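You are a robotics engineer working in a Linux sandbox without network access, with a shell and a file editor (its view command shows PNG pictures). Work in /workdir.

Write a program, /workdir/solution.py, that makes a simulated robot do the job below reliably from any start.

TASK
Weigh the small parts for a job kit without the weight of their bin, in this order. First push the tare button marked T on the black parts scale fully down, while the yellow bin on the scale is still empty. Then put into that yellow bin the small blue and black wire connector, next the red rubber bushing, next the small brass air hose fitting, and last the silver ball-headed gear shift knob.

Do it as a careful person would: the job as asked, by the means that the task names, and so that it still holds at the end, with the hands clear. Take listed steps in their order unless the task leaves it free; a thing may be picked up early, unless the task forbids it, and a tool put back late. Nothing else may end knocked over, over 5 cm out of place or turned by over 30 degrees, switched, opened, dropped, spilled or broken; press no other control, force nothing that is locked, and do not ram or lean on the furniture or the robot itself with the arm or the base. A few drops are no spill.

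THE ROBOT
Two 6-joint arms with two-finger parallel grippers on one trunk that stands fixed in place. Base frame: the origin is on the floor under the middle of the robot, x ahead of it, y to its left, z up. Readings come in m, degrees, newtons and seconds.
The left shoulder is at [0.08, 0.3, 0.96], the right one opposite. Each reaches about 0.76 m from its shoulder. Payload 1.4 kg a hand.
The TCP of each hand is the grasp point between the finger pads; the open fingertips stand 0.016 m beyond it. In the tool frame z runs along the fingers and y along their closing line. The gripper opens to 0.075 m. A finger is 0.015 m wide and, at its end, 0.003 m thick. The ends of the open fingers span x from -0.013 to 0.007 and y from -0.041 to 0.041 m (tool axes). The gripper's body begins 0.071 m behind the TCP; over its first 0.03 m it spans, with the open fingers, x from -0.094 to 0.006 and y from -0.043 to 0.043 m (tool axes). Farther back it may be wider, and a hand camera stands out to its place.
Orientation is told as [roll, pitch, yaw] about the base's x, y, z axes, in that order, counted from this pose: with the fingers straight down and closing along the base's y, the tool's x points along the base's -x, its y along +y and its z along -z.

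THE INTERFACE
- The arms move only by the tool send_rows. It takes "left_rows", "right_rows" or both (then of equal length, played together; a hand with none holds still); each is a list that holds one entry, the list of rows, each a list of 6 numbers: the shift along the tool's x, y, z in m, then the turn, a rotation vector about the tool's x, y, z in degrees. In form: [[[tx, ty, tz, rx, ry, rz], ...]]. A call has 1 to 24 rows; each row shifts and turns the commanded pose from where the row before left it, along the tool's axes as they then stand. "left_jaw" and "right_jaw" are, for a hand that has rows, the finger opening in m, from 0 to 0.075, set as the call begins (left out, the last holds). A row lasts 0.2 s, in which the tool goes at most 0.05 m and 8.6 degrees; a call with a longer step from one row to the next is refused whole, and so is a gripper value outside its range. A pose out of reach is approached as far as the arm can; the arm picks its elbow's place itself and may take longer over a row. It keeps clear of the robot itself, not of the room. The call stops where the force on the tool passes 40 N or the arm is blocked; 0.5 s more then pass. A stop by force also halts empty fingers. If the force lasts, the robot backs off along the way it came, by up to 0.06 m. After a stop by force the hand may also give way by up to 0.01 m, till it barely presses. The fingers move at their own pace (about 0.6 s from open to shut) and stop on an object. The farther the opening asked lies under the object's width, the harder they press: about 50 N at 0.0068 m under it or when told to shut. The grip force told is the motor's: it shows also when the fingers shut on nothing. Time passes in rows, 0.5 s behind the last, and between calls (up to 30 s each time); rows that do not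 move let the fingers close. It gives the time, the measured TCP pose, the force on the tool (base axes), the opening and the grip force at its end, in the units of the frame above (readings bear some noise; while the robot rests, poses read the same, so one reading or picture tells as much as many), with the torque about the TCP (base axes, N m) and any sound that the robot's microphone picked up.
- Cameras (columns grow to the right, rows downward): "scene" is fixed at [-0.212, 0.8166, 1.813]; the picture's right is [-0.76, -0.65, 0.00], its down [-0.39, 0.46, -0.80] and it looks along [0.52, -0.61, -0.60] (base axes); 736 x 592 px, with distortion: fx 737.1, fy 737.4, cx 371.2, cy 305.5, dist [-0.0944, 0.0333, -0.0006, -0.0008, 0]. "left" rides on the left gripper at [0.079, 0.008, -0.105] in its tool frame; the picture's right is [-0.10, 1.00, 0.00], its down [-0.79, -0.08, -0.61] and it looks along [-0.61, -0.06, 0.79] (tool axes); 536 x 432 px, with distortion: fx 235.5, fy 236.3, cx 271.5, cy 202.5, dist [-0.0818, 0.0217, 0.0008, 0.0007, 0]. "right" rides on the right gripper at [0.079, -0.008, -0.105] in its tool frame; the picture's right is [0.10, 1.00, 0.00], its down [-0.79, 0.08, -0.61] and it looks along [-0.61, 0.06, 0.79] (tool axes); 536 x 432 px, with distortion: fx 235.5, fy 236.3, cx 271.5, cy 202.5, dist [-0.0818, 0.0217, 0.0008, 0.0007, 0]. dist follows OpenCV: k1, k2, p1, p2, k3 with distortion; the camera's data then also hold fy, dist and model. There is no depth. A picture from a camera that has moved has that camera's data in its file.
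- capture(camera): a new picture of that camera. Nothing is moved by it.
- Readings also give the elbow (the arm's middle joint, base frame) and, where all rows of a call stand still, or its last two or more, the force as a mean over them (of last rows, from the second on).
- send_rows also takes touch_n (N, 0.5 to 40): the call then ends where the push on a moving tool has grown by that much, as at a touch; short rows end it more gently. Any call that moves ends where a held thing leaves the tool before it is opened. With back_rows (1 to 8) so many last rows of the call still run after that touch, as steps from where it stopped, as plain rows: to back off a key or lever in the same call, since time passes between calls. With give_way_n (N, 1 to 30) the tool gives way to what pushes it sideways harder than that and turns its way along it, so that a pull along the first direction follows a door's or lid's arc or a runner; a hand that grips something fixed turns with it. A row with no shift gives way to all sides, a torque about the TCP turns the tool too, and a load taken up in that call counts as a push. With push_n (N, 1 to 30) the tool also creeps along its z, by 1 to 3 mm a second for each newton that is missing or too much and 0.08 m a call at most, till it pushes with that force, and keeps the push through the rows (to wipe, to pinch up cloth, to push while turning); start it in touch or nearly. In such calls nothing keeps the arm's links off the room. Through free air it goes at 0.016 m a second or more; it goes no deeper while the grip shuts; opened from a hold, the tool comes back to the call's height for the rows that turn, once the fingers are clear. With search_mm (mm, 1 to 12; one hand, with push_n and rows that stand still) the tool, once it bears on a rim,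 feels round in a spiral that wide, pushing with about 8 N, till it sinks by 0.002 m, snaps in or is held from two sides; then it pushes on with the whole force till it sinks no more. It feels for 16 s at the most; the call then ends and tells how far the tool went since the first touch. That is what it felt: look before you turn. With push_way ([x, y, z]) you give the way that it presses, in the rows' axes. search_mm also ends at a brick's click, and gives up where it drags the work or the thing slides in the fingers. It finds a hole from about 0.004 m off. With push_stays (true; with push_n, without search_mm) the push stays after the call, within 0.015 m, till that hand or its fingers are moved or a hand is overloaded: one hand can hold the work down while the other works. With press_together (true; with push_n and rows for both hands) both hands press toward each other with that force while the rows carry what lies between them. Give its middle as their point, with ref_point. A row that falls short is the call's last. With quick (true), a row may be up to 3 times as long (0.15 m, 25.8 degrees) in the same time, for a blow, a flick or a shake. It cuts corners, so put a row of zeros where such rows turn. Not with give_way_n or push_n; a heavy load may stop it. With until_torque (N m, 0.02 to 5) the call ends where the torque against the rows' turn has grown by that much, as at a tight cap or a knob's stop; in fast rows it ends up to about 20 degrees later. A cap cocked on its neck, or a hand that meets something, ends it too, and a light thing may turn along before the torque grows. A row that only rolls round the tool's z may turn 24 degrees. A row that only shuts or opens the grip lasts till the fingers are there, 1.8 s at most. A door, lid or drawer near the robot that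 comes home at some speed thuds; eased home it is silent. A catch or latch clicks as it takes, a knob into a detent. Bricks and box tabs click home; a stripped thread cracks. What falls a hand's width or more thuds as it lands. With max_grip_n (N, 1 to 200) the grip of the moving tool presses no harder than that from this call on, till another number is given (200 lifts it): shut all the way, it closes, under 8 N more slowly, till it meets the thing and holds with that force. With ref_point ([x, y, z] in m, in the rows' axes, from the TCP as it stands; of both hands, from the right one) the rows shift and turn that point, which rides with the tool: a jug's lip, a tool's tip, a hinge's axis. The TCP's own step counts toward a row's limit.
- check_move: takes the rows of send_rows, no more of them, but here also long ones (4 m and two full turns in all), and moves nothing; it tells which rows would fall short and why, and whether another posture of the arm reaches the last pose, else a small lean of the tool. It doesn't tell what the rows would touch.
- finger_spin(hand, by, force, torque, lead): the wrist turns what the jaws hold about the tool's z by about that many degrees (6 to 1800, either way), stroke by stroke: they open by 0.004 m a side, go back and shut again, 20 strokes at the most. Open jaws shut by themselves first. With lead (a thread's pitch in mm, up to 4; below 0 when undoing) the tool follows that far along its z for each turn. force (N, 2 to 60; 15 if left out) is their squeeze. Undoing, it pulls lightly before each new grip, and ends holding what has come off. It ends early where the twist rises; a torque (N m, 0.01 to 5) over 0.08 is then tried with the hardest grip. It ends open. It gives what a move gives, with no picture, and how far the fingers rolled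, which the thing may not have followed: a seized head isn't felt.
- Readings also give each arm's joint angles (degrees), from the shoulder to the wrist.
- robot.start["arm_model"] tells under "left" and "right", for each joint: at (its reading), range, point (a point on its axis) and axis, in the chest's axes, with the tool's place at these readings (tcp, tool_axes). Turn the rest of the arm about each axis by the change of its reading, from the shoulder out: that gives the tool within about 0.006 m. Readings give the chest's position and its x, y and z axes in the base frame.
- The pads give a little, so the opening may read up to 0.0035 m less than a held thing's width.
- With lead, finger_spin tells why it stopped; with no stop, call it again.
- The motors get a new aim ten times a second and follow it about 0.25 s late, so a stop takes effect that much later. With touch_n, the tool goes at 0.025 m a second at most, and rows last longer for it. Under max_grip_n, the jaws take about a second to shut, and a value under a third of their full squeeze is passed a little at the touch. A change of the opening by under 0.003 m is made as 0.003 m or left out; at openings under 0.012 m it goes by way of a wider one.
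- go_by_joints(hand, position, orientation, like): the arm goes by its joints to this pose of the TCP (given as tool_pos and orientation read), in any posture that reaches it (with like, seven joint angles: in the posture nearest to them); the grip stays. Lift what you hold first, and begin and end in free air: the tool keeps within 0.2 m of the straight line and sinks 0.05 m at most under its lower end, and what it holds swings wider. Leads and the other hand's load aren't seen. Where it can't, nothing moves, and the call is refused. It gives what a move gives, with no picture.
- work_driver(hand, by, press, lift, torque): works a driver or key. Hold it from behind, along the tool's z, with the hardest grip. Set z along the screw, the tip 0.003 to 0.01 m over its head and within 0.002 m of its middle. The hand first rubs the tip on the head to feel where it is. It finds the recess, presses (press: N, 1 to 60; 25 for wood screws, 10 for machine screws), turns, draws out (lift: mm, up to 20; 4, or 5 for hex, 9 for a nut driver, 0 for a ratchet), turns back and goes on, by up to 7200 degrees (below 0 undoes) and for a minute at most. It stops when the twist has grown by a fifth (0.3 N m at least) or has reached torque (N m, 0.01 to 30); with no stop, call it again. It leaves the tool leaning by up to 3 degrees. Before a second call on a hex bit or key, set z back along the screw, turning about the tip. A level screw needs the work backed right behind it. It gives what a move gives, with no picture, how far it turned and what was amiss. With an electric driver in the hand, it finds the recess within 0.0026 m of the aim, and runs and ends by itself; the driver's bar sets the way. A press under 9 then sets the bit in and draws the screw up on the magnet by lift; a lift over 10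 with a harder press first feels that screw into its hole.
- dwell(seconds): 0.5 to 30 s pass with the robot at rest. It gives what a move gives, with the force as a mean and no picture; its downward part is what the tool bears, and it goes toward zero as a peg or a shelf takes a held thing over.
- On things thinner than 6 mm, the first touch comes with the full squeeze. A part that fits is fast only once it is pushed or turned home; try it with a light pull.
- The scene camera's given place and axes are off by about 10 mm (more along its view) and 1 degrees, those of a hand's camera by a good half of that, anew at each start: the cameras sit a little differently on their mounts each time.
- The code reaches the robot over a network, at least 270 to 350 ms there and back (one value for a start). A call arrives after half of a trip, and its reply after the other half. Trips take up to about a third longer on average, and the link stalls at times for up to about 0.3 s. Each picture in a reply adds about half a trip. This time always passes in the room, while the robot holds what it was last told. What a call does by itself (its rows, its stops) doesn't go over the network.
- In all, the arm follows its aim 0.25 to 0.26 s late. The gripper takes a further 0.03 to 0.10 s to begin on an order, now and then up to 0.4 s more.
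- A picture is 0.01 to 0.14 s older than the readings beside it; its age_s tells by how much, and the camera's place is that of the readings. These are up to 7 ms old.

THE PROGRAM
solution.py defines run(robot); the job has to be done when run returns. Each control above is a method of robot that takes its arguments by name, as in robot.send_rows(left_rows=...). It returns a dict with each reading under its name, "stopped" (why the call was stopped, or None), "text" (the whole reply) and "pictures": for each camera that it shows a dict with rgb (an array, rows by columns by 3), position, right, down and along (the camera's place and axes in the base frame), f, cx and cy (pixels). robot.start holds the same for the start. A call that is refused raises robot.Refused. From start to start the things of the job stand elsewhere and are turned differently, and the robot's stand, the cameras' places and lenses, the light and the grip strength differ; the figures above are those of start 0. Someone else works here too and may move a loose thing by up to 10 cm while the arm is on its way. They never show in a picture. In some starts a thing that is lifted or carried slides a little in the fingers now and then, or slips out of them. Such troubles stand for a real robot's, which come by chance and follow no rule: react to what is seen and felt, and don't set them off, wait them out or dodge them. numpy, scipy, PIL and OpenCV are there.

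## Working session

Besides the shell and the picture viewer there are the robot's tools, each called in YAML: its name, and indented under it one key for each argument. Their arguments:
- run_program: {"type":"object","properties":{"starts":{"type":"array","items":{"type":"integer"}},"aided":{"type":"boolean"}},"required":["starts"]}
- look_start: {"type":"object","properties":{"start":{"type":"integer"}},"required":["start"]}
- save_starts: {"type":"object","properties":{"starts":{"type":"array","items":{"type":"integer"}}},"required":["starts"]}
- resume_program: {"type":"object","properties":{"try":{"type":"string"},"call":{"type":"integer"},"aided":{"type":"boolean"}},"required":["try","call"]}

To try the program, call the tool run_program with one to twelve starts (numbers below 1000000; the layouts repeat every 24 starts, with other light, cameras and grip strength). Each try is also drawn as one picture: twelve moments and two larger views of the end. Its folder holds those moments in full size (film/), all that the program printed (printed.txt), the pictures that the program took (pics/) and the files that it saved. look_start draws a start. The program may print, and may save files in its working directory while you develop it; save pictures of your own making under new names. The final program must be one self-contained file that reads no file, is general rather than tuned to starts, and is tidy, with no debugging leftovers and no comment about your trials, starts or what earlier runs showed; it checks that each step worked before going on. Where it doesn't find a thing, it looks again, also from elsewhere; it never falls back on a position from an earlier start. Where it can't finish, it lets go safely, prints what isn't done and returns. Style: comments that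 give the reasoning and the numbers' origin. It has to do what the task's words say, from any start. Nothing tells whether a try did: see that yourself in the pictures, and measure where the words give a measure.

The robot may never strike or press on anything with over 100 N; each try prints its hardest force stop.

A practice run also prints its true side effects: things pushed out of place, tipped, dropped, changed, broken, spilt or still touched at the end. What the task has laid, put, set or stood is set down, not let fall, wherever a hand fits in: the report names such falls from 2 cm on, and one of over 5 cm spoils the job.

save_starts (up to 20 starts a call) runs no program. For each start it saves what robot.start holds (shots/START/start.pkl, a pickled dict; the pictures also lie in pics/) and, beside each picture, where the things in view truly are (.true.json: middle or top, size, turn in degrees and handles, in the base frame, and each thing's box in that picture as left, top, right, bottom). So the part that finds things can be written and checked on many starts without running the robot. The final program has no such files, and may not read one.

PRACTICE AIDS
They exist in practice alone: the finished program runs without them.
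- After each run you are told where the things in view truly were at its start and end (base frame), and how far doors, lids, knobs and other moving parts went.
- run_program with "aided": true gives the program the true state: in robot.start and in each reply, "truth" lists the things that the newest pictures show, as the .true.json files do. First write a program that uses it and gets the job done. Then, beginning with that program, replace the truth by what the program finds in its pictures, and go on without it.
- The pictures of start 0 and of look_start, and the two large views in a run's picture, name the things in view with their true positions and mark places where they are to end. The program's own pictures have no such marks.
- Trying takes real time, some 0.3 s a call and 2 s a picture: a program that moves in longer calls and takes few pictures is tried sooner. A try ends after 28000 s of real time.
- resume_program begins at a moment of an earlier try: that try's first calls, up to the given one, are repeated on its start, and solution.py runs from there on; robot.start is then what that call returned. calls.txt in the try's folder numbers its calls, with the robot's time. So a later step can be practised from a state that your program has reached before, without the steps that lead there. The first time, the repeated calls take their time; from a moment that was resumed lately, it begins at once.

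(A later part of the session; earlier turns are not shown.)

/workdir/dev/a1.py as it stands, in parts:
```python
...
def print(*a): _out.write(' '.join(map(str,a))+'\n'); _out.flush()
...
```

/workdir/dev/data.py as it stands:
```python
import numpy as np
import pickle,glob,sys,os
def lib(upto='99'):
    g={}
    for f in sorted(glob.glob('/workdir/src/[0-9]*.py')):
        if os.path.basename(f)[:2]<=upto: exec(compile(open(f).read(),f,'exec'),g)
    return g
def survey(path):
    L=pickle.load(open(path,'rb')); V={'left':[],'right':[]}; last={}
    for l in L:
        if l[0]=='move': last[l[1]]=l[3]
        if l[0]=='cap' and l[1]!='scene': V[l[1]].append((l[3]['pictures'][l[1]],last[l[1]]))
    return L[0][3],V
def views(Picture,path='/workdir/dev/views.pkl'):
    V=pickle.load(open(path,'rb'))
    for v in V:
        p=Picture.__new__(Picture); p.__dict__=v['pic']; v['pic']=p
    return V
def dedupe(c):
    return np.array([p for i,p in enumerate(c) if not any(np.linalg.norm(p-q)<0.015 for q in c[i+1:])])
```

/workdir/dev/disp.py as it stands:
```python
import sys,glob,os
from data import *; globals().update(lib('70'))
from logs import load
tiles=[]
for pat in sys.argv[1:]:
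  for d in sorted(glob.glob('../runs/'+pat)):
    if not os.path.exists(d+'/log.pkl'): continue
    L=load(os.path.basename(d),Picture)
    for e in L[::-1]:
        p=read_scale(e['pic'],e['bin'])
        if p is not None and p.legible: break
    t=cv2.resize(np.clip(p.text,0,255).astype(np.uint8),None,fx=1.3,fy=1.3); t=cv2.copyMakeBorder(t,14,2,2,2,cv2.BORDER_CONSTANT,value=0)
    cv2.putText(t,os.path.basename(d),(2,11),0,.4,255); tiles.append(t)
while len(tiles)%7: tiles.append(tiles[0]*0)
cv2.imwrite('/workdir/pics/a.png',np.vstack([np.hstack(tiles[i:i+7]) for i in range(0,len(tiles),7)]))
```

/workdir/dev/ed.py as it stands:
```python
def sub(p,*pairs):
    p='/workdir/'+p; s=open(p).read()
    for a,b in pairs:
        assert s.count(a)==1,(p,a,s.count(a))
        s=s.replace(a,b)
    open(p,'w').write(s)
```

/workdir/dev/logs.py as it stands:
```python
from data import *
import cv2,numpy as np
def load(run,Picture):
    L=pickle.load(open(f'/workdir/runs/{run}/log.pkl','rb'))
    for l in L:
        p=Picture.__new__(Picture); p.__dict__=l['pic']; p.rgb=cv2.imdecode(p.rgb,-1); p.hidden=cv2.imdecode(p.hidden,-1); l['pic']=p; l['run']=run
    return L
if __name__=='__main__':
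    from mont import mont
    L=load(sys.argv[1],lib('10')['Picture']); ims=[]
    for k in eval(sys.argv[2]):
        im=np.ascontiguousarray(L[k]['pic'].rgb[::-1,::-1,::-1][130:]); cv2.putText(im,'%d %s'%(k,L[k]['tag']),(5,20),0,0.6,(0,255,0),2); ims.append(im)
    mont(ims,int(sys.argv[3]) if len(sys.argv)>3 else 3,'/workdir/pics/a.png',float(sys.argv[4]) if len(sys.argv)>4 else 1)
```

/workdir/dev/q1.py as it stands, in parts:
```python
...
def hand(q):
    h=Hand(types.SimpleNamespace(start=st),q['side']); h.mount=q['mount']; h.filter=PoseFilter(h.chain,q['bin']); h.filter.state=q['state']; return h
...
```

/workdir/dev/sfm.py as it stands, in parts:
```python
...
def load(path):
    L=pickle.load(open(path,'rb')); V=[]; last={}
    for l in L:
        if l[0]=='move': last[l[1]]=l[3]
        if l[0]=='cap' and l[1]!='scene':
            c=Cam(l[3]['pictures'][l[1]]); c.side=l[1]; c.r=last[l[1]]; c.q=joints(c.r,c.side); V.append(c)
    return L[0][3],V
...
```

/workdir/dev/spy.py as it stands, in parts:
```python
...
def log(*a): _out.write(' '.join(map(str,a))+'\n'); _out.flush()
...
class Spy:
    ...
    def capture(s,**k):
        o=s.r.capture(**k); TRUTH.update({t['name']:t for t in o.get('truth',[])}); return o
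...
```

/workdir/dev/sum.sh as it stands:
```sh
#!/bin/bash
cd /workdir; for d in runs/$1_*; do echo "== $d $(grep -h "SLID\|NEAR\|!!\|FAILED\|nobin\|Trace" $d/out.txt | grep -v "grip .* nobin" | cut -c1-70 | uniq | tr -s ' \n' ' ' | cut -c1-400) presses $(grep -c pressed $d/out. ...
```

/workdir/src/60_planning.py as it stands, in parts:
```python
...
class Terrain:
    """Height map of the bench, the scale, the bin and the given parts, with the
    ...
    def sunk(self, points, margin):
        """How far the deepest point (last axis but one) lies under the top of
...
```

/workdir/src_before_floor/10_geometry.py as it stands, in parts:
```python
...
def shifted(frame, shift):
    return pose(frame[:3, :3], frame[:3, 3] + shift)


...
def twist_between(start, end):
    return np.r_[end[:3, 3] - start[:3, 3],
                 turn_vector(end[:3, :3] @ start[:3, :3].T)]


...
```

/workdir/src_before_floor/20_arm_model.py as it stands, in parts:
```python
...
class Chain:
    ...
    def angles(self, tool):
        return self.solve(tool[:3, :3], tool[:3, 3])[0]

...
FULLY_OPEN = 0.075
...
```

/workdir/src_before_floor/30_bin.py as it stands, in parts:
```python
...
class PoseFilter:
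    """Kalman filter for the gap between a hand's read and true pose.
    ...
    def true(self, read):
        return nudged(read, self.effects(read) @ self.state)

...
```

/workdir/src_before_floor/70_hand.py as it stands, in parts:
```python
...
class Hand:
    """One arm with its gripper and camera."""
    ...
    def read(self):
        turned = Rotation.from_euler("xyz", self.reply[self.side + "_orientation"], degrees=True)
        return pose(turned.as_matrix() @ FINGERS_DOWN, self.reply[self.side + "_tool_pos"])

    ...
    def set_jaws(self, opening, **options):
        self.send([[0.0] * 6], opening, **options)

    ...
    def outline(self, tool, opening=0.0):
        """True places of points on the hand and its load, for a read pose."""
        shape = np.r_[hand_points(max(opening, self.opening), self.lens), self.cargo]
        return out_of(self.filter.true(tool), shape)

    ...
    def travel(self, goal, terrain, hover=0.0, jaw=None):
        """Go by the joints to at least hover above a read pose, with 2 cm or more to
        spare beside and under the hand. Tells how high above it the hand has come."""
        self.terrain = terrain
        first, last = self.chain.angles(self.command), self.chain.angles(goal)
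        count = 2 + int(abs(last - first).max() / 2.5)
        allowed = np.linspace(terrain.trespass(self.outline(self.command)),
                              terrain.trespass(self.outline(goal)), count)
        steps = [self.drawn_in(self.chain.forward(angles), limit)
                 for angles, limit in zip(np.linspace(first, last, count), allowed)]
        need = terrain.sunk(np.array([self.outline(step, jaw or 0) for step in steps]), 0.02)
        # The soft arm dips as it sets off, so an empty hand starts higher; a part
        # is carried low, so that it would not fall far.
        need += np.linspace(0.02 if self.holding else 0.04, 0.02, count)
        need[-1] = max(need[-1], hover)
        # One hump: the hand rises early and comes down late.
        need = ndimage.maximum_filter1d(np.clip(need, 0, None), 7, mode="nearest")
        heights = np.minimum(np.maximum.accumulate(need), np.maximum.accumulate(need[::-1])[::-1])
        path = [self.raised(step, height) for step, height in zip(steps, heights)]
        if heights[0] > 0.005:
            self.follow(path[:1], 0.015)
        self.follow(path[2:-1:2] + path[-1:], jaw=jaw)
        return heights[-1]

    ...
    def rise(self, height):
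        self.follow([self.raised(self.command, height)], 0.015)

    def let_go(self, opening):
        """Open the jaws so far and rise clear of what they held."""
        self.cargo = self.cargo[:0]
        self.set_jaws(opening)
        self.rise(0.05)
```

```bash
cd /workdir; dev/sum.sh 031; cd dev; python disp.py '031*'
```

```text
== runs/031_start200791  presses 1 falls 6 5 10 15  END 302.8 bin [0.598, -0.06, 0.985] -180.0
== runs/031_start200873  NEAR rest 10 SLID 69 0 to [-5, 156, -1] yaw 109 tilt 0  presses 1 falls 17 7 10 12  END 399.8 bin [0.598, 0.04, 0.985] 180.0
== runs/031_start242145  look 23 left look_from knob nobin  presses 1 falls 19 20 10 19  END 316.1 bin [0.648, -0.01, 0.985] 180.0
== runs/031_start245556  SLID 69 0 to [-30, 159, -3] yaw -168 tilt 0  presses 1 falls 10 14 10 13  END 358.6 bin [0.598, -0.06, 0.985] -180.0
== runs/031_start303616  SLID 69 -40 to [-33, 172, 2] yaw -121 tilt 0  presses 1 falls 10 6 10 29  END 350.1 bin [0.647, -0.061, 0.985] -179.0
== runs/031_start361515  SLID 69 40 to [-8, 206, 2] yaw 50 tilt 0  presses 1 falls 6 7 17 22  END 357.6 bin [0.649, -0.11, 0.985] 180.0
== runs/031_start43304  NEAR compr 9 NEAR compr 14 NEAR compr 13 NEAR compr 14  presses 1 falls 14 21 10 17  END 319.2 bin [0.648, 0.04, 0.985] 180.0
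== runs/031_start636163  NEAR compr 6 NEAR compr 12 NEAR compr 8 NEAR compr 10 NEAR compr 14  presses 1 falls 12 12 9 14  END 340.6 bin [0.598, 0.04, 0.985] 180.0
== runs/031_start641874  presses 1 falls 7 5 8 14  END 300.6 bin [0.548, -0.01, 0.985] -180.0
== runs/031_start762578  presses 1 falls 23 9 10 17  END 317.6 bin [0.648, 0.04, 0.985] 180.0
== runs/031_start80813  SLID 69 40 to [-25, 179, 0] yaw 82 tilt 0  presses 1 falls 10 6 10 20  END 326.7 bin [0.648, -0.06, 0.985] 180.0
== runs/031_start92041  presses 1 falls 12 17 10 21  END 318.2 bin [0.649, -0.009, 0.985] -180.0
```

View /workdir/pics/a.png

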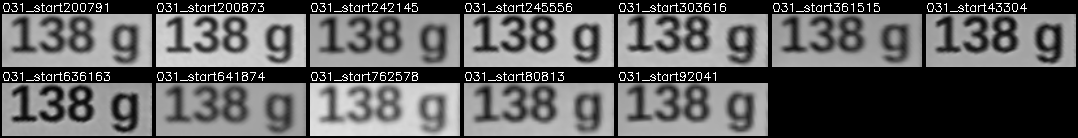

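```bash
cd /workdir; sed -n '/LOCATE shift/,$p' runs/031_start303616/out.txt | cut -c1-170; echo; grep -n -E "LOCATE|plan|gripped|FAILED|set down|change|seek" runs/031_start200873/out.txt | cut -c1-150; grep -B6 -A3 NEAR runs/031_start636163/out.txt | cut -c1-150 | head -50
```

```text
LOCATE shift knob clock 226.3
   look 23 left look_from knob 
     ft knob match 0.92 credit 0.41 [51, 156, -1] yaw -80 tilt 0
     ft knob match 0.56 credit -0.12 [203, 154, -1] yaw 0 tilt 0
  seek shift knob [51, 156, -1] yaw -80 tilt 0 pic 23 truth [53, 156, -1] yaw -79 tilt 0
  located [51, 155, -1] yaw -81 tilt 0 truth [53, 156, -1] yaw -79 tilt 0
  plan price 20.4 w32 open44 left h-28 t55 r16 room7 cpu 2
  plan price 10.0 w32 open56 left h-28 t43 r-16 room18 cpu 2
  plan price 9.7 w32 open56 left h3 t45 r-4 room23 cpu 3
  plan price 11.3 w32 open56 left h9 t51 r-4 room34 cpu 3
  slideplan price 12.8 left h-5 t58 r-18 room19
  plan None cpu 0
  slideplan None
   look 24 left grip knob 
   aim 0.79 [1, 0, 2]
   look 25 left grip knob 
   aim 0.75 [0, 1, 2]
   lower 0 err [1, -1, 3] [0, 0, 0] lag [2, 0, -4]
  gripped 0.0324 30.8 seat [0, 0, 10]
   lower 0 err [1, 0, 0] [0, 0, 0] lag [-2, 1, 6]
   lower 0 err [1, 0, 0] [0, 0, 0] lag [-1, 1, 6]
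  SLID 69 -40 to [-33, 172, 2] yaw -121 tilt 0
LOCATE shift knob clock 267.6
   look 26 left look_from knob 
     ft knob match 0.88 credit 0.37 [-33, 167, -1] yaw -123 tilt 0
  seek shift knob [-33, 167, -1] yaw -123 tilt 0 pic 26 truth [-32, 169, -1] yaw -119 tilt 0
   look 27 left look_from knob 
     ft knob match 0.86 credit 0.35 [-33, 167, -1] yaw -121 tilt 0
     ft knob match 0.52 credit -0.16 [129, 9, -6] yaw -79 tilt 146
  seek shift knob [-33, 167, -1] yaw -121 tilt 0 pic 27 truth [-32, 169, -1] yaw -119 tilt 0
  located [-33, 167, -1] yaw -123 tilt 0 truth [-32, 169, -1] yaw -119 tilt 0
  plan price 9.5 w32 open56 left h-1 t44 r-4 room18 cpu 3
  plan price 10.1 w32 open56 left h30 t45 r-6 room35 cpu 3
  plan price 9.3 w32 open56 left h-47 t49 r-13 room21 cpu 3
  plan price 10.0 w32 open56 left h19 t50 r-13 room20 cpu 2
  slideplan price 10.0 left h-1 t44 r-4 room18
  plan price 42.9 w8 open32 right h31 t53 r-16 room5 cpu 4
  plan price 7.9 w32 open56 right h23 t49 r6 room23 cpu 4
  plan price 10.4 w32 open56 right h-2 t54 r13 room18 cpu 4
  slideplan price 27.1 right h31 t53 r-16 room5
   look 28 left grip knob 
   aim 0.88 [0, 2, 0]
   look 29 left grip knob 
   aim 0.83 [0, 1, 0]
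   lower 0 err [-1, 1, 3] [0, 0, 0] lag [0, 1, -6]
  gripped 0.0328 30.6 seat [-5, 1, 3]
  set down left h-63 t76 r21 room24 [-7, 63, 47] yaw 165 tilt 39 fall 29
   look 30 left set_down knob 
   lower 0.0 err [0, 0, -3] [0, 0, 0] lag [3, 1, -1]
   look 31 left look_from knob 
   panel ([-105, -52, 3], 48, True)
   change 2.63
     ft knob match 0.84 credit 0.25 [-10, 61, 20] yaw 173 tilt 0
  seek shift knob [-10, 61, 20] yaw 173 tilt 0 pic 31 truth [-7, 66, 20] yaw 162 tilt 0
END 350.1 bin [0.647, -0.061, 0.985] -179.0

4:   look 0 left seek  
5:   look 1 left seek  
6:   look 2 right seek  
7:   look 3 right seek  
12:  seek shift knob [66, 141, -1] yaw 118 tilt 0 pic 0 truth [63, 142, -1] yaw 114 tilt 0
20:  seek wire connector [-64, -172, -2] yaw -97 tilt 0 pic 0 truth [-65, -168, -1] yaw -104 tilt 0
24:  seek rubber bushing [25, -205, -5] yaw -81 tilt 0 pic 3 truth [25, -204, -5] yaw -127 tilt 0
29:  seek air fitting [-114, 259, 1] yaw -69 tilt 0 pic 1 truth [-115, 258, 1] yaw -112 tilt 0
39:LOCATE wire connector clock 67.5
43:  seek wire connector [-63, -170, -2] yaw -99 tilt 0 pic 8 truth [-65, -168, -1] yaw -104 tilt 0
45:  plan price 6.3 w8 open32 right h-5 t21 r5 room20 cpu 14
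51:  gripped 0.0081 33.6 seat [8, 18, 23]
52:  set down right h41 t48 r-33 room17 [4, -47, 32] yaw -24 tilt 33 fall 17
59:   change 2.16
62:  seek wire connector [13, -48, 19] yaw -39 tilt 0 pic 12 truth [13, -48, 20] yaw -44 tilt 0
63:LOCATE rubber bushing clock 142.9
67:  seek rubber bushing [25, -205, -5] yaw -72 tilt 0 pic 14 truth [25, -204, -5] yaw -127 tilt 0
69:  plan price 5.3 w33 open57 right h-3 t48 r-1 room41 cpu 4
75:  gripped 0.0267 30.7 seat [7, -1, 13]
76:  set down right h26 t52 r16 room6 [17, 1, 23] yaw -61 tilt 14 fall 7
83:   change 1.85
85:  seek rubber bushing [16, 9, 16] yaw -74 tilt 0 pic 18 truth [17, 8, 17] yaw -107 tilt 0
86:LOCATE air fitting clock 223.9
89:  seek air fitting [-113, 258, 1] yaw -85 tilt 0 pic 20 truth [-115, 258, 1] yaw -112 tilt 0
91:  plan price 3.2 w11 open35 left h-7 t12 r29 room24 cpu 9
97:  gripped 0.0117 28.2 seat [-3, 0, 11]
98:  set down left h-11 t36 r-25 room19 [9, 52, 25] yaw -14 tilt 31 fall 10
103:   change 0.86
105:  seek air fitting [14, 46, 22] yaw -63 tilt 0 pic 24 truth [14, 47, 22] yaw -68 tilt 0
106:LOCATE shift knob clock 279.1
111:  seek shift knob [63, 142, -1] yaw 109 tilt 0 pic 25 truth [63, 142, -1] yaw 114 tilt 0
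113:  plan price 11.6 w32 open44 left h-21 t52 r7 room41 cpu 5
114:  plan price 3.9 w32 open56 left h-17 t28 r6 room18 cpu 6
115:  plan price 4.5 w32 open56 left h-59 t46 r3 room38 cpu 5
116:  slideplan price 8.0 left h-16 t56 r0 room47
117:  plan None cpu 0
118:  slideplan None
125:  gripped 0.033 26.9 seat [0, -1, 10]
129:LOCATE shift knob clock 327.2
133:  seek shift knob [-3, 152, -1] yaw 110 tilt 0 pic 28 truth [-5, 155, -1] yaw 114 tilt 0
137:  seek shift knob [-5, 153, -1] yaw 113 tilt 0 pic 29 truth [-5, 155, -1] yaw 114 tilt 0
139:  plan price 3.8 w32 open56 left h-30 t30 r-2 room19 cpu 6
145:  gripped 0.0329 26.6 seat [-4, 0, 2]
146:  set down left h-39 t45 r-28 room17 [-11, -23, 30] yaw 126 tilt 21 fall 12
151:   change 2.75
153:  seek shift knob [-10, -39, 20] yaw 117 tilt 0 pic 33 truth [-13, -24, 28] yaw 124 tilt 17
LOCATE rubber bushing clock 142.0
   look 14 right look_from bushing 
     bushing match 0.95 credit 0.34 [34, -235, -5] yaw -81 tilt 0
  seek rubber bushing [34, -235, -5] yaw -81 tilt 0 pic 14 truth [34, -234, -5] yaw 164 tilt 0
  located [33, -234, -5] yaw -67 tilt 0 truth [34, -234, -5] yaw 164 tilt 0
  plan price 6.9 w33 open57 right h0 t48 r-2 room41 cpu 4
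   NEAR compr 6
   NEAR compr 12
   look 15 right grip bushing 
   aim 0.94 [0, 0, 0]
   NEAR compr 8
   look 16 right grip bushing 
   aim 0.91 [0, 0, 0]
   NEAR compr 10
   NEAR compr 10
   lower 0 err [-1, 0, -4] [0, 0, 0] lag [-1, -2, -14]
  gripped 0.0268 27.0 seat [7, 3, 16]
  set down right h32 t56 r18 room11 [19, 14, 29] yaw -45 tilt 18 fall 12
   NEAR compr 14
   look 17 right set_down bushing 
   lower 0.0 err [0, 0, 2] [0, 0, 0] lag [1, 1, -5]
   look 18 right look_from bushing 
```

```bash
cd /workdir; sed -n '30,118p' runs/029_start912256/out.txt | grep -v "match" | cut -c1-150; cd dev; cat binmove.py; python binmove.py 028 029 031
```

```text
   look 5 right press  
   panel ([-105, -56, 3], 47, True)
   look 6 right press  
   panel ([-105, -56, 3], 46, True)
  pressed right [-1, 0, -2] [3.3, 1.9, 9.7]
   look 7 right tare  
   panel ([-105, -56, 3], 28, True)
LOCATE wire connector clock 52.2
   look 8 right look_from connector 
  seek wire connector [-101, -127, -2] yaw 83 tilt 0 pic 8 truth [-100, -128, -1] yaw 79 tilt 0
  located [-101, -127, -2] yaw 82 tilt 0 truth [-100, -128, -1] yaw 79 tilt 0
  plan price 4.4 w8 open32 right h30 t41 r1 room59 cpu 14
   look 9 right grip connector 
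   aim 0.86 [0, 0, 0]
   look 10 right grip connector 
   aim 0.87 [0, 0, 0]
   lower 0 err [-1, 0, 0] [0, 0, 0] lag [0, 0, -1]
  gripped 0.0068 46.8 seat [20, -14, 8]
  set down right h9 t52 r2 room18 [8, -48, 24] yaw 62 tilt 10 fall 9
   look 11 right set_down connector 
   lower 0.0 err [0, 0, -1] [0, 0, 0] lag [0, 3, -3]
   look 12 right look_from connector 
   panel None
   look 13 right look_from connector 
   panel ([-104, -55, 3], 39, True)
   change 1.80
  seek wire connector [2, -48, 19] yaw 81 tilt 0 pic 12 truth [2, -50, 20] yaw 79 tilt 0
LOCATE rubber bushing clock 118.7
   look 14 right look_from bushing 
  seek rubber bushing [-67, -201, -5] yaw -81 tilt 0 pic 14 truth [-67, -200, -5] yaw -4 tilt 0
  located [-68, -201, -5] yaw -70 tilt 0 truth [-67, -200, -5] yaw -4 tilt 0
  plan price 5.6 w33 open57 right h-8 t45 r0 room63 cpu 6
   look 15 right grip bushing 
   aim 0.95 [0, 0, 0]
   look 16 right grip bushing 
   aim 0.90 [0, 0, 0]
   lower 0 err [0, 1, -1] [0, 0, 0] lag [1, 1, -3]
  gripped 0.027 30.0 seat [6, 1, 16]
  set down right h28 t54 r15 room17 [17, 16, 29] yaw -43 tilt 15 fall 13
   look 17 right set_down bushing 
   lower 0.0 err [0, 0, 3] [0, 0, 0] lag [1, 1, -4]
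   look 18 right look_from bushing 
   panel None
   look 19 right look_from bushing 
   panel ([-104, -54, 3], 40, True)
   change 1.66
  seek rubber bushing [17, 22, 16] yaw -86 tilt 0 pic 18 truth [17, 22, 17] yaw 29 tilt 0
LOCATE air fitting clock 174.9
   look 20 left look_from fitting 
  seek air fitting [-25, 274, 1] yaw -86 tilt 0 pic 20 truth [-27, 274, 1] yaw -32 tilt 0
  located [-25, 274, 1] yaw -90 tilt 0 truth [-27, 274, 1] yaw -32 tilt 0
  plan price 7.6 w11 open35 left h-3 t50 r-1 room44 cpu 6
   look 21 left grip fitting 
   aim 0.85 [0, 0, 1]
   look 22 left grip fitting 
   aim 0.85 [0, 0, 0]
   lower 0 err [0, 1, -1] [0, 0, 0] lag [1, 2, -4]
  gripped 0.0116 30.3 seat [7, 1, 15]
  set down left h-47 t63 r22 room8 [20, 59, 29] yaw -145 tilt 24 fall 14
   look 23 left set_down fitting 
   lower 0.0 err [2, 1, 4] [0, -1, 0] lag [2, -1, 5]
   look 24 left look_from fitting nobin
bin ([641, -60], np.float64(4.2)) [0.636, -0.062, 0.986]
   look 25 left seek fitting 
   look 26 left seek fitting 
   look 27 right seek fitting 
   look 28 right seek fitting 
  seek shift knob [77, 149, -1] yaw -81 tilt 0 pic 25 truth [72, 153, -1] yaw -79 tilt 0
   look 29 left look_from fitting 
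   panel ([-96, -46, 3], 40, True)
   change 1.25
  seek air fitting [20, 61, 22] yaw -94 tilt 0 pic 29 truth [18, 61, 22] yaw -87 tilt 0
LOCATE shift knob clock 266.4
   look 30 left look_from knob 
from data import *
for r in sys.argv[1:]:
    L=pickle.load(open(f'/workdir/runs/{r}/log.pkl','rb')); last=None
    for k,l in enumerate(L):
        b=l['truth']['parts bin']; c=np.array(b['centre'][:2])
        if last is not None and np.abs(c-last).max()>.0015: print(r,k,l['side'],l['tag'],c-last,b['yaw'])
        last=cTraceback (most recent call last):
  File "/workdir/dev/binmove.py", line 3, in <module>
    L=pickle.load(open(f'/workdir/runs/{r}/log.pkl','rb')); last=None
                  ~~~~^^^^^^^^^^^^^^^^^^^^^^^^^^^^^^^^^^^
FileNotFoundError: [Errno 2] No such file or directory: '/workdir/runs/028/log.pkl'
```

```bash
cd /workdir; ls runs/029_start912256; grep -n "" runs/029_start912256/calls.txt | sed -n '88,112p' | cut -c1-260; ls dev
```

```text
calls.txt
film
film.png
log.pkl
out.txt
pics
plans.pkl
printed.txt
solution.py
88:88 215.3 s send_rows
89:89 215.7 s capture
90:90 217.6 s send_rows
91:91 219.2 s send_rows
92:92 220.5 s send_rows
93:93 222.1 s send_rows
94:94 223.4 s send_rows
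95:95 225.0 s send_rows
96:96 227.4 s send_rows
97:97 232.7 s send_rows
98:98 233.0 s capture
99:99 238.9 s send_rows
100:100 240.8 s send_rows
101:101 241.2 s capture
102:102 243.2 s send_rows
103:103 243.5 s capture
104:104 245.5 s send_rows
105:105 245.9 s capture
106:106 247.9 s send_rows
107:107 248.2 s capture
108:108 266.4 s send_rows
109:109 266.7 s capture
110:110 270.2 s send_rows
111:111 270.5 s capture
112:112 284.9 s send_rows
Tw6.pkl
a1.py
b1.py
b2.py
b3.py
b4.py
binmove.py
cam.py
corpus.py
data.py
disp.py
e1.py
e2.py
e3.py
e4.py
ed.py
f1.py
f2.py
f3.py
f4.py
f5.py
g1.py
g10.py
g11.py
g2.py
g3.py
g4.py
g5.py
g6.py
g7.py
g8.py
g9.py
h1.py
h2.py
h3.py
h4.py
k1.py
k2.py
k3.py
k4.py
k5.py
k6.py
k7.py
k8.py
kin.py
logs.py
mont.py
p1.py
p2.py
p3.py
p4.py
p5.py
q1.py
q2.py
q3.py
q4.py
q5.py
q6.py
q7.py
q8.py
q9.py
sfm.py
sfm6.pkl
spy.py
sum.sh
t1.py
t2.py
t3.py
t4.py
t5.py
t6.py
t7.py
t8.py
t9.py
v.sh
views.py
ws.py
```

```bash
cd /workdir; cat > solution.py <<'E'
def run(robot):
    o=robot.capture(camera="scene")
    print([(t['centre'],t['yaw']) for t in o['truth'] if t['name']=='parts bin'], o['left_tool_pos'], o['left_orientation'], o['left_joint angles'])
    robot.capture(camera="left")
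E
```

```text
(no output)
```

resume_program:
  try: "029_start912256"
  call: 95
  aided: true

```text
start 912256: the program crashed; ended at 226 s after 1 calls; force stops 0; side effects: none; picture: runs/032_start912256/film.png
truly, at the start (base frame, m): parts scale tare button middle [0.544, -0.115, 0.949], slid to -0.0 (shut 0.0, open 0.002); wire connector middle [0.548, -0.188, 0.947], turned 79.0 degrees; parts bin middle [0.648, -0.06, 0.986], turned 180.0 degrees; sway bar bushing middle [0.581, -0.26, 0.943], turned -4.0 degrees; air fitting middle [0.621, 0.214, 0.949], turned -32.0 degrees; shift knob middle [0.697, 0.096, 0.947], turned -79.0 degrees; wheel cleaner bottle middle [0.627, 0.413, 1.042], turned -120.0 degrees; onboard air compressor middle [0.72, -0.412, 0.984], turned -170.0 degrees; parts scale middle [0.63, -0.06, 0.939], turned -90.0 degrees; race number card middle [0.703, -0.092, 0.93], its own corners [[0.589, -0.144, 0.931], [0.785, -0.186, 0.93], [0.816, -0.04, 0.93], [0.621, 0.003, 0.93]], 100% lying open; bench vise screw handle middle [0.461, 0.67, 0.94], turned to -0.0 degrees (shut -1800.0, open 3600.0); shop vacuum switch middle [0.632, -0.075, 0.677], turned to -0.0 degrees (shut 0.0, open 50.0); sunglasses middle [0.795, -0.26, 0.95], turned -180.0 degrees; bench vise jaw middle [0.55, 0.67, 1.014], slid to 0.03 (shut 0.0, open 0.09); bench grinder switch middle [0.809, 0.215, 0.961], turned to -0.0 degrees (shut 0.0, open 50.0); vacuum floor nozzle middle [0.744, 0.118, 0.673], turned -90.0 degrees
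truly, at the end (base frame, m): parts scale tare button middle [0.544, -0.115, 0.949], slid to -0.0 (shut 0.0, open 0.002); wire connector middle [0.65, -0.111, 0.968], turned 80.0 degrees; parts bin middle [0.646, -0.062, 0.986], turned -179.0 degrees; sway bar bushing middle [0.664, -0.039, 0.965], turned 30.0 degrees; air fitting middle [0.663, -0.001, 0.97], turned -90.0 degrees; shift knob middle [0.697, 0.096, 0.947], turned -79.0 degrees; parts scale middle [0.63, -0.06, 0.939], turned -90.0 degrees; race number card middle [0.703, -0.092, 0.93], its own corners [[0.589, -0.144, 0.931], [0.785, -0.186, 0.93], [0.816, -0.04, 0.93], [0.621, 0.003, 0.93]], 100% lying open; code reader middle [0.854, -0.026, 0.94], turned -100.0 degrees; bench grinder stone middle [0.895, 0.08, 1.045], turned to 0.0 degrees (shut 0.0, open 360.0); bench grinder switch middle [0.809, 0.215, 0.961], turned to -0.0 degrees (shut 0.0, open 50.0); sunglasses middle [0.795, -0.26, 0.95], turned -180.0 degrees; microfiber rag middle [0.932, -0.065, 1.134], its own corners [[0.979, -0.057, 1.085], [0.885, -0.06, 1.089], [0.89, -0.068, 1.077], [0.984, -0.066, 1.08]], 15% lying open; onboard air compressor middle [0.72, -0.412, 0.984], turned -170.0 degrees; shop vacuum switch middle [0.632, -0.075, 0.677], turned to -0.0 degrees (shut 0.0, open 50.0); vacuum floor nozzle middle [0.744, 0.118, 0.673], turned -90.0 degrees
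truly, parts that move: parts scale tare button slides from 0 (shut) to 2 (open) mm: -0 at the start, -0 to 2 on the way, -0 at the end; bench vise screw handle turns from -1800 (shut) to 3600 (open) degrees: -0 at the start, -0 to -0 on the way, -0 at the end; shop vacuum switch turns from 0 (shut) to 50 (open) degrees: -0 at the start, -0 to -0 on the way, -0 at the end; bench vise jaw slides from 0 (shut) to 90 (open) mm: 30 at the start, 30 to 30 on the way, 30 at the end; bench grinder switch turns from 0 (shut) to 50 (open) degrees: -0 at the start, -0 to -0 on the way, -0 at the end; bench grinder stone turns from 0 (shut) to 360 (open) degrees: 0 at the start, 0 to 0 on the way, 0 at the end; bench grinder wire wheel turns from 0 (shut) to 360 (open) degrees: 0 at the start, 0 to 0 on the way, 0 at the end
Traceback (most recent call last):
  File "solution.py", line 3, in run
    print([(t['centre'],t['yaw']) for t in o['truth'] if t['name']=='parts bin'], o['left_tool_pos'], o['left_orientation'], o['left_joint angles'])
                                                                                  ~^^^^^^^^^^^^^^^^^
KeyError: 'left_tool_pos'
```

```bash
cd /workdir; cat > solution.py <<'E'
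def run(robot):
    s=robot.start
    print(s['left_tool_pos'], s['left_orientation'], s['left_joint angles'])
    o=robot.capture(camera="scene")
    print([(t['centre'],t['yaw']) for t in o['truth'] if t['name']=='parts bin'])
    robot.capture(camera="left")
E
cd dev; python - <<'E'
from data import *; globals().update(lib('70'))
from q1 import *
L=pickle.load(open('/workdir/runs/029_start912256/log.pkl','rb'))
for i in (23,24):
    l=L[i]; h=hand(dict(side=l['side'],mount=l['mount'],bin=l['bin'],state=l['state']))
    print(i,l['read'][:3,3].round(3),h.chain.angles(l['read']).round(), (twist_between(l['read'],h.filter.true(l['read']))*[1000,1000,1000,57,57,57]).round())
E
```

```text
23 [0.661 0.014 1.051] [-23.  53.  20.  45. -20.  33.] [-12.   5.  18.  -2.  -5.  -2.]
24 [ 0.586 -0.035  1.13 ] [-33.  34.  39.  49. -12. 107.] [-14.   2.  24.  -3.  -5.  -2.]
```

resume_program:
  try: "029_start912256"
  call: 96
  aided: true

```text
start 912256: the program ran to its end; ended at 229 s after 2 calls; force stops 0; side effects: none; picture: runs/033_start912256/film.png
truly, at the start (base frame, m): parts scale tare button middle [0.544, -0.115, 0.949], slid to -0.0 (shut 0.0, open 0.002); wire connector middle [0.548, -0.188, 0.947], turned 79.0 degrees; parts bin middle [0.648, -0.06, 0.986], turned 180.0 degrees; sway bar bushing middle [0.581, -0.26, 0.943], turned -4.0 degrees; air fitting middle [0.621, 0.214, 0.949], turned -32.0 degrees; shift knob middle [0.697, 0.096, 0.947], turned -79.0 degrees; wheel cleaner bottle middle [0.627, 0.413, 1.042], turned -120.0 degrees; onboard air compressor middle [0.72, -0.412, 0.984], turned -170.0 degrees; parts scale middle [0.63, -0.06, 0.939], turned -90.0 degrees; race number card middle [0.703, -0.092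, 0.93], its own corners [[0.589, -0.144, 0.931], [0.785, -0.186, 0.93], [0.816, -0.04, 0.93], [0.621, 0.003, 0.93]], 100% lying open; bench vise screw handle middle [0.461, 0.67, 0.94], turned to -0.0 degrees (shut -1800.0, open 3600.0); shop vacuum switch middle [0.632, -0.075, 0.677], turned to -0.0 degrees (shut 0.0, open 50.0); sunglasses middle [0.795, -0.26, 0.95], turned -180.0 degrees; bench vise jaw middle [0.55, 0.67, 1.014], slid to 0.03 (shut 0.0, open 0.09); bench grinder switch middle [0.809, 0.215, 0.961], turned to -0.0 degrees (shut 0.0, open 50.0); vacuum floor nozzle middle [0.744, 0.118, 0.673], turned -90.0 degrees
truly, at the end (base frame, m): parts scale tare button middle [0.544, -0.115, 0.949], slid to -0.0 (shut 0.0, open 0.002); wire connector middle [0.65, -0.111, 0.968], turned 80.0 degrees; parts bin middle [0.646, -0.062, 0.986], turned -179.0 degrees; sway bar bushing middle [0.664, -0.039, 0.965], turned 30.0 degrees; air fitting middle [0.663, -0.001, 0.97], turned -90.0 degrees; shift knob middle [0.697, 0.096, 0.947], turned -79.0 degrees; parts scale middle [0.63, -0.06, 0.939], turned -90.0 degrees; race number card middle [0.703, -0.092, 0.93], its own corners [[0.589, -0.144, 0.931], [0.785, -0.186, 0.93], [0.816, -0.04, 0.93], [0.621, 0.003, 0.93]], 100% lying open; code reader middle [0.854, -0.026, 0.94], turned -100.0 degrees; bench grinder stone middle [0.895, 0.08, 1.045], turned to 0.0 degrees (shut 0.0, open 360.0); bench grinder switch middle [0.809, 0.215, 0.961], turned to -0.0 degrees (shut 0.0, open 50.0); microfiber rag middle [0.932, -0.065, 1.134], its own corners [[0.979, -0.057, 1.085], [0.885, -0.06, 1.089], [0.89, -0.068, 1.077], [0.984, -0.066, 1.08]], 15% lying open; sunglasses middle [0.795, -0.26, 0.95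], turned -180.0 degrees; onboard air compressor middle [0.72, -0.412, 0.984], turned -170.0 degrees; shop vacuum switch middle [0.632, -0.075, 0.677], turned to -0.0 degrees (shut 0.0, open 50.0); wheel cleaner bottle middle [0.627, 0.413, 1.042], turned -120.0 degrees
truly, parts that move: parts scale tare button slides from 0 (shut) to 2 (open) mm: -0 at the start, -0 to -0 on the way, -0 at the end; bench vise screw handle turns from -1800 (shut) to 3600 (open) degrees: -0 at the start, -0 to -0 on the way, -0 at the end; shop vacuum switch turns from 0 (shut) to 50 (open) degrees: -0 at the start, -0 to -0 on the way, -0 at the end; bench vise jaw slides from 0 (shut) to 90 (open) mm: 30 at the start, 30 to 30 on the way, 30 at the end; bench grinder switch turns from 0 (shut) to 50 (open) degrees: -0 at the start, -0 to -0 on the way, -0 at the end; bench grinder stone turns from 0 (shut) to 360 (open) degrees: 0 at the start, 0 to 0 on the way, 0 at the end
[0.6664, 0.0034, 1.055] [39.9, -56.5, -90.7] [23.0, 59.7, 0.0, 20.1, 37.1, 69.6, -33.0]
[([0.646, -0.062, 0.986], -179.0)]
```

```bash
cd /workdir; cat > dev/probe1.py <<'E'

import pickle,types,os
def run(robot):
    st=pickle.load(open('/workdir/shots/0/start.pkl','rb'))
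    L=pickle.load(open('/workdir/runs/029_start912256/log.pkl','rb')); l=L[23]
    fake=types.SimpleNamespace(start=st)
    h=Hand(fake,'left'); h.robot=robot; h.reply=robot.start; h.mount=l['mount']; h.filter=PoseFilter(h.chain,l['bin']); h.filter.state=l['state']
    h.command=shifted(h.read,[0.001,0,0.008])
    T=Terrain(l['bin'],[],np.zeros((0,3)),[])
    old=h.follow
    def follow(path,*a,**k):
        print('path',[(round(-T.sunk(h.outline(p,0.075),0.02)*1000),round(h.chain.angles(p)[2])) for p in path])
        old(path,*a,**k)
        print('read',h.read[:3,3],'cmd',h.command[:3,3].round(3))
    h.follow=follow
    h.travel(L[24]['read'],T,jaw=FULLY_OPEN)
    o=robot.capture(camera="scene")
    print([(t['centre'],t['yaw']) for t in o['truth'] if t['name']=='parts bin'])
E
cat src/[0-9]*.py dev/probe1.py > solution.py
```

```text
(no output)
```

resume_program:
  try: "029_start912256"
  call: 95
  aided: true

```text
start 912256: the program ran to its end; ended at 235 s after 4 calls; force stops 0; side effects: none; picture: runs/034_start912256/film.png
truly, at the start (base frame, m): parts scale tare button middle [0.544, -0.115, 0.949], slid to -0.0 (shut 0.0, open 0.002); wire connector middle [0.548, -0.188, 0.947], turned 79.0 degrees; parts bin middle [0.648, -0.06, 0.986], turned 180.0 degrees; sway bar bushing middle [0.581, -0.26, 0.943], turned -4.0 degrees; air fitting middle [0.621, 0.214, 0.949], turned -32.0 degrees; shift knob middle [0.697, 0.096, 0.947], turned -79.0 degrees; wheel cleaner bottle middle [0.627, 0.413, 1.042], turned -120.0 degrees; onboard air compressor middle [0.72, -0.412, 0.984], turned -170.0 degrees; parts scale middle [0.63, -0.06, 0.939], turned -90.0 degrees; race number card middle [0.703, -0.092, 0.93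], its own corners [[0.589, -0.144, 0.931], [0.785, -0.186, 0.93], [0.816, -0.04, 0.93], [0.621, 0.003, 0.93]], 100% lying open; bench vise screw handle middle [0.461, 0.67, 0.94], turned to -0.0 degrees (shut -1800.0, open 3600.0); shop vacuum switch middle [0.632, -0.075, 0.677], turned to -0.0 degrees (shut 0.0, open 50.0); sunglasses middle [0.795, -0.26, 0.95], turned -180.0 degrees; bench vise jaw middle [0.55, 0.67, 1.014], slid to 0.03 (shut 0.0, open 0.09); bench grinder switch middle [0.809, 0.215, 0.961], turned to -0.0 degrees (shut 0.0, open 50.0); vacuum floor nozzle middle [0.744, 0.118, 0.673], turned -90.0 degrees
truly, at the end (base frame, m): parts scale tare button middle [0.544, -0.115, 0.949], slid to -0.0 (shut 0.0, open 0.002); wire connector middle [0.65, -0.111, 0.968], turned 80.0 degrees; parts bin middle [0.646, -0.062, 0.986], turned -179.0 degrees; sway bar bushing middle [0.664, -0.039, 0.965], turned 30.0 degrees; air fitting middle [0.663, -0.001, 0.97], turned -90.0 degrees; shift knob middle [0.697, 0.096, 0.947], turned -79.0 degrees; parts scale middle [0.63, -0.06, 0.939], turned -90.0 degrees; race number card middle [0.703, -0.092, 0.93], its own corners [[0.589, -0.144, 0.931], [0.785, -0.186, 0.93], [0.816, -0.04, 0.93], [0.621, 0.003, 0.93]], 100% lying open; onboard air compressor middle [0.72, -0.412, 0.984], turned -170.0 degrees; code reader middle [0.854, -0.026, 0.94], turned -100.0 degrees; bench grinder stone middle [0.895, 0.08, 1.045], turned to 0.0 degrees (shut 0.0, open 360.0); sunglasses middle [0.795, -0.26, 0.95], turned -180.0 degrees; microfiber rag middle [0.932, -0.065, 1.134], its own corners [[0.979, -0.057, 1.085], [0.885, -0.06, 1.089], [0.89, -0.068, 1.077], [0.984, -0.066, 1.08]], 15% lying open; bench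 grinder switch middle [0.809, 0.215, 0.961], turned to -0.0 degrees (shut 0.0, open 50.0)
truly, parts that move: parts scale tare button slides from 0 (shut) to 2 (open) mm: -0 at the start, -0 to -0 on the way, -0 at the end; bench vise screw handle turns from -1800 (shut) to 3600 (open) degrees: -0 at the start, -0 to -0 on the way, -0 at the end; shop vacuum switch turns from 0 (shut) to 50 (open) degrees: -0 at the start, -0 to -0 on the way, -0 at the end; bench vise jaw slides from 0 (shut) to 90 (open) mm: 30 at the start, 30 to 30 on the way, 30 at the end; bench grinder switch turns from 0 (shut) to 50 (open) degrees: -0 at the start, -0 to -0 on the way, -0 at the end; bench grinder stone turns from 0 (shut) to 360 (open) degrees: 0 at the start, 0 to 0 on the way, 0 at the end
path [(37, 10)]
read [0.665  0.0044 1.0564] cmd [0.664 0.004 1.066]
path [(41, 14), (41, 18), (43, 19), (42, 21), (43, 21), (42, 22), (41, 24), (44, 22), (50, 24), (56, 26), (62, 29), (69, 31), (75, 34), (81, 37), (88, 39)]
read [ 0.5914 -0.0374  1.1142] cmd [ 0.586 -0.035  1.131]
[([0.646, -0.062, 0.986], -179.0)]
```

```bash
cd /workdir/dev; python - <<'E'
from ed import sub
sub('src/70_hand.py',
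('''        # The soft arm dips as it sets off, so an empty hand starts higher; a part
        # is carried low, so that it would not fall far.
        need += np.linspace(0.02 if self.holding else 0.04, 0.02, count)
''','''        # The soft arm dips by up to 4 cm as it sets off from full stretch, so an empty
        # hand starts higher; a part is carried low, so that it would not fall far.
        need += np.linspace(0.02 if self.holding else 0.06, 0.02, count)
'''),
('''        self.set_jaws(opening)
        self.rise(0.05)
''','''        self.set_jaws(opening)
        with suppress(Interrupted):
            self.rise(0.05)
'''))
E
cd ..; cat src/[0-9]*.py dev/spy.py > solution.py; python -c "import solution"; awk 'length>100' src/*.py
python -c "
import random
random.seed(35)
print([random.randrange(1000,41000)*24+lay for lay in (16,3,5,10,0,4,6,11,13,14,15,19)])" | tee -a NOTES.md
```

```text
[887032, 551475, 231173, 559498, 266280, 473692, 703038, 420587, 915397, 121214, 850935, 455155]
```

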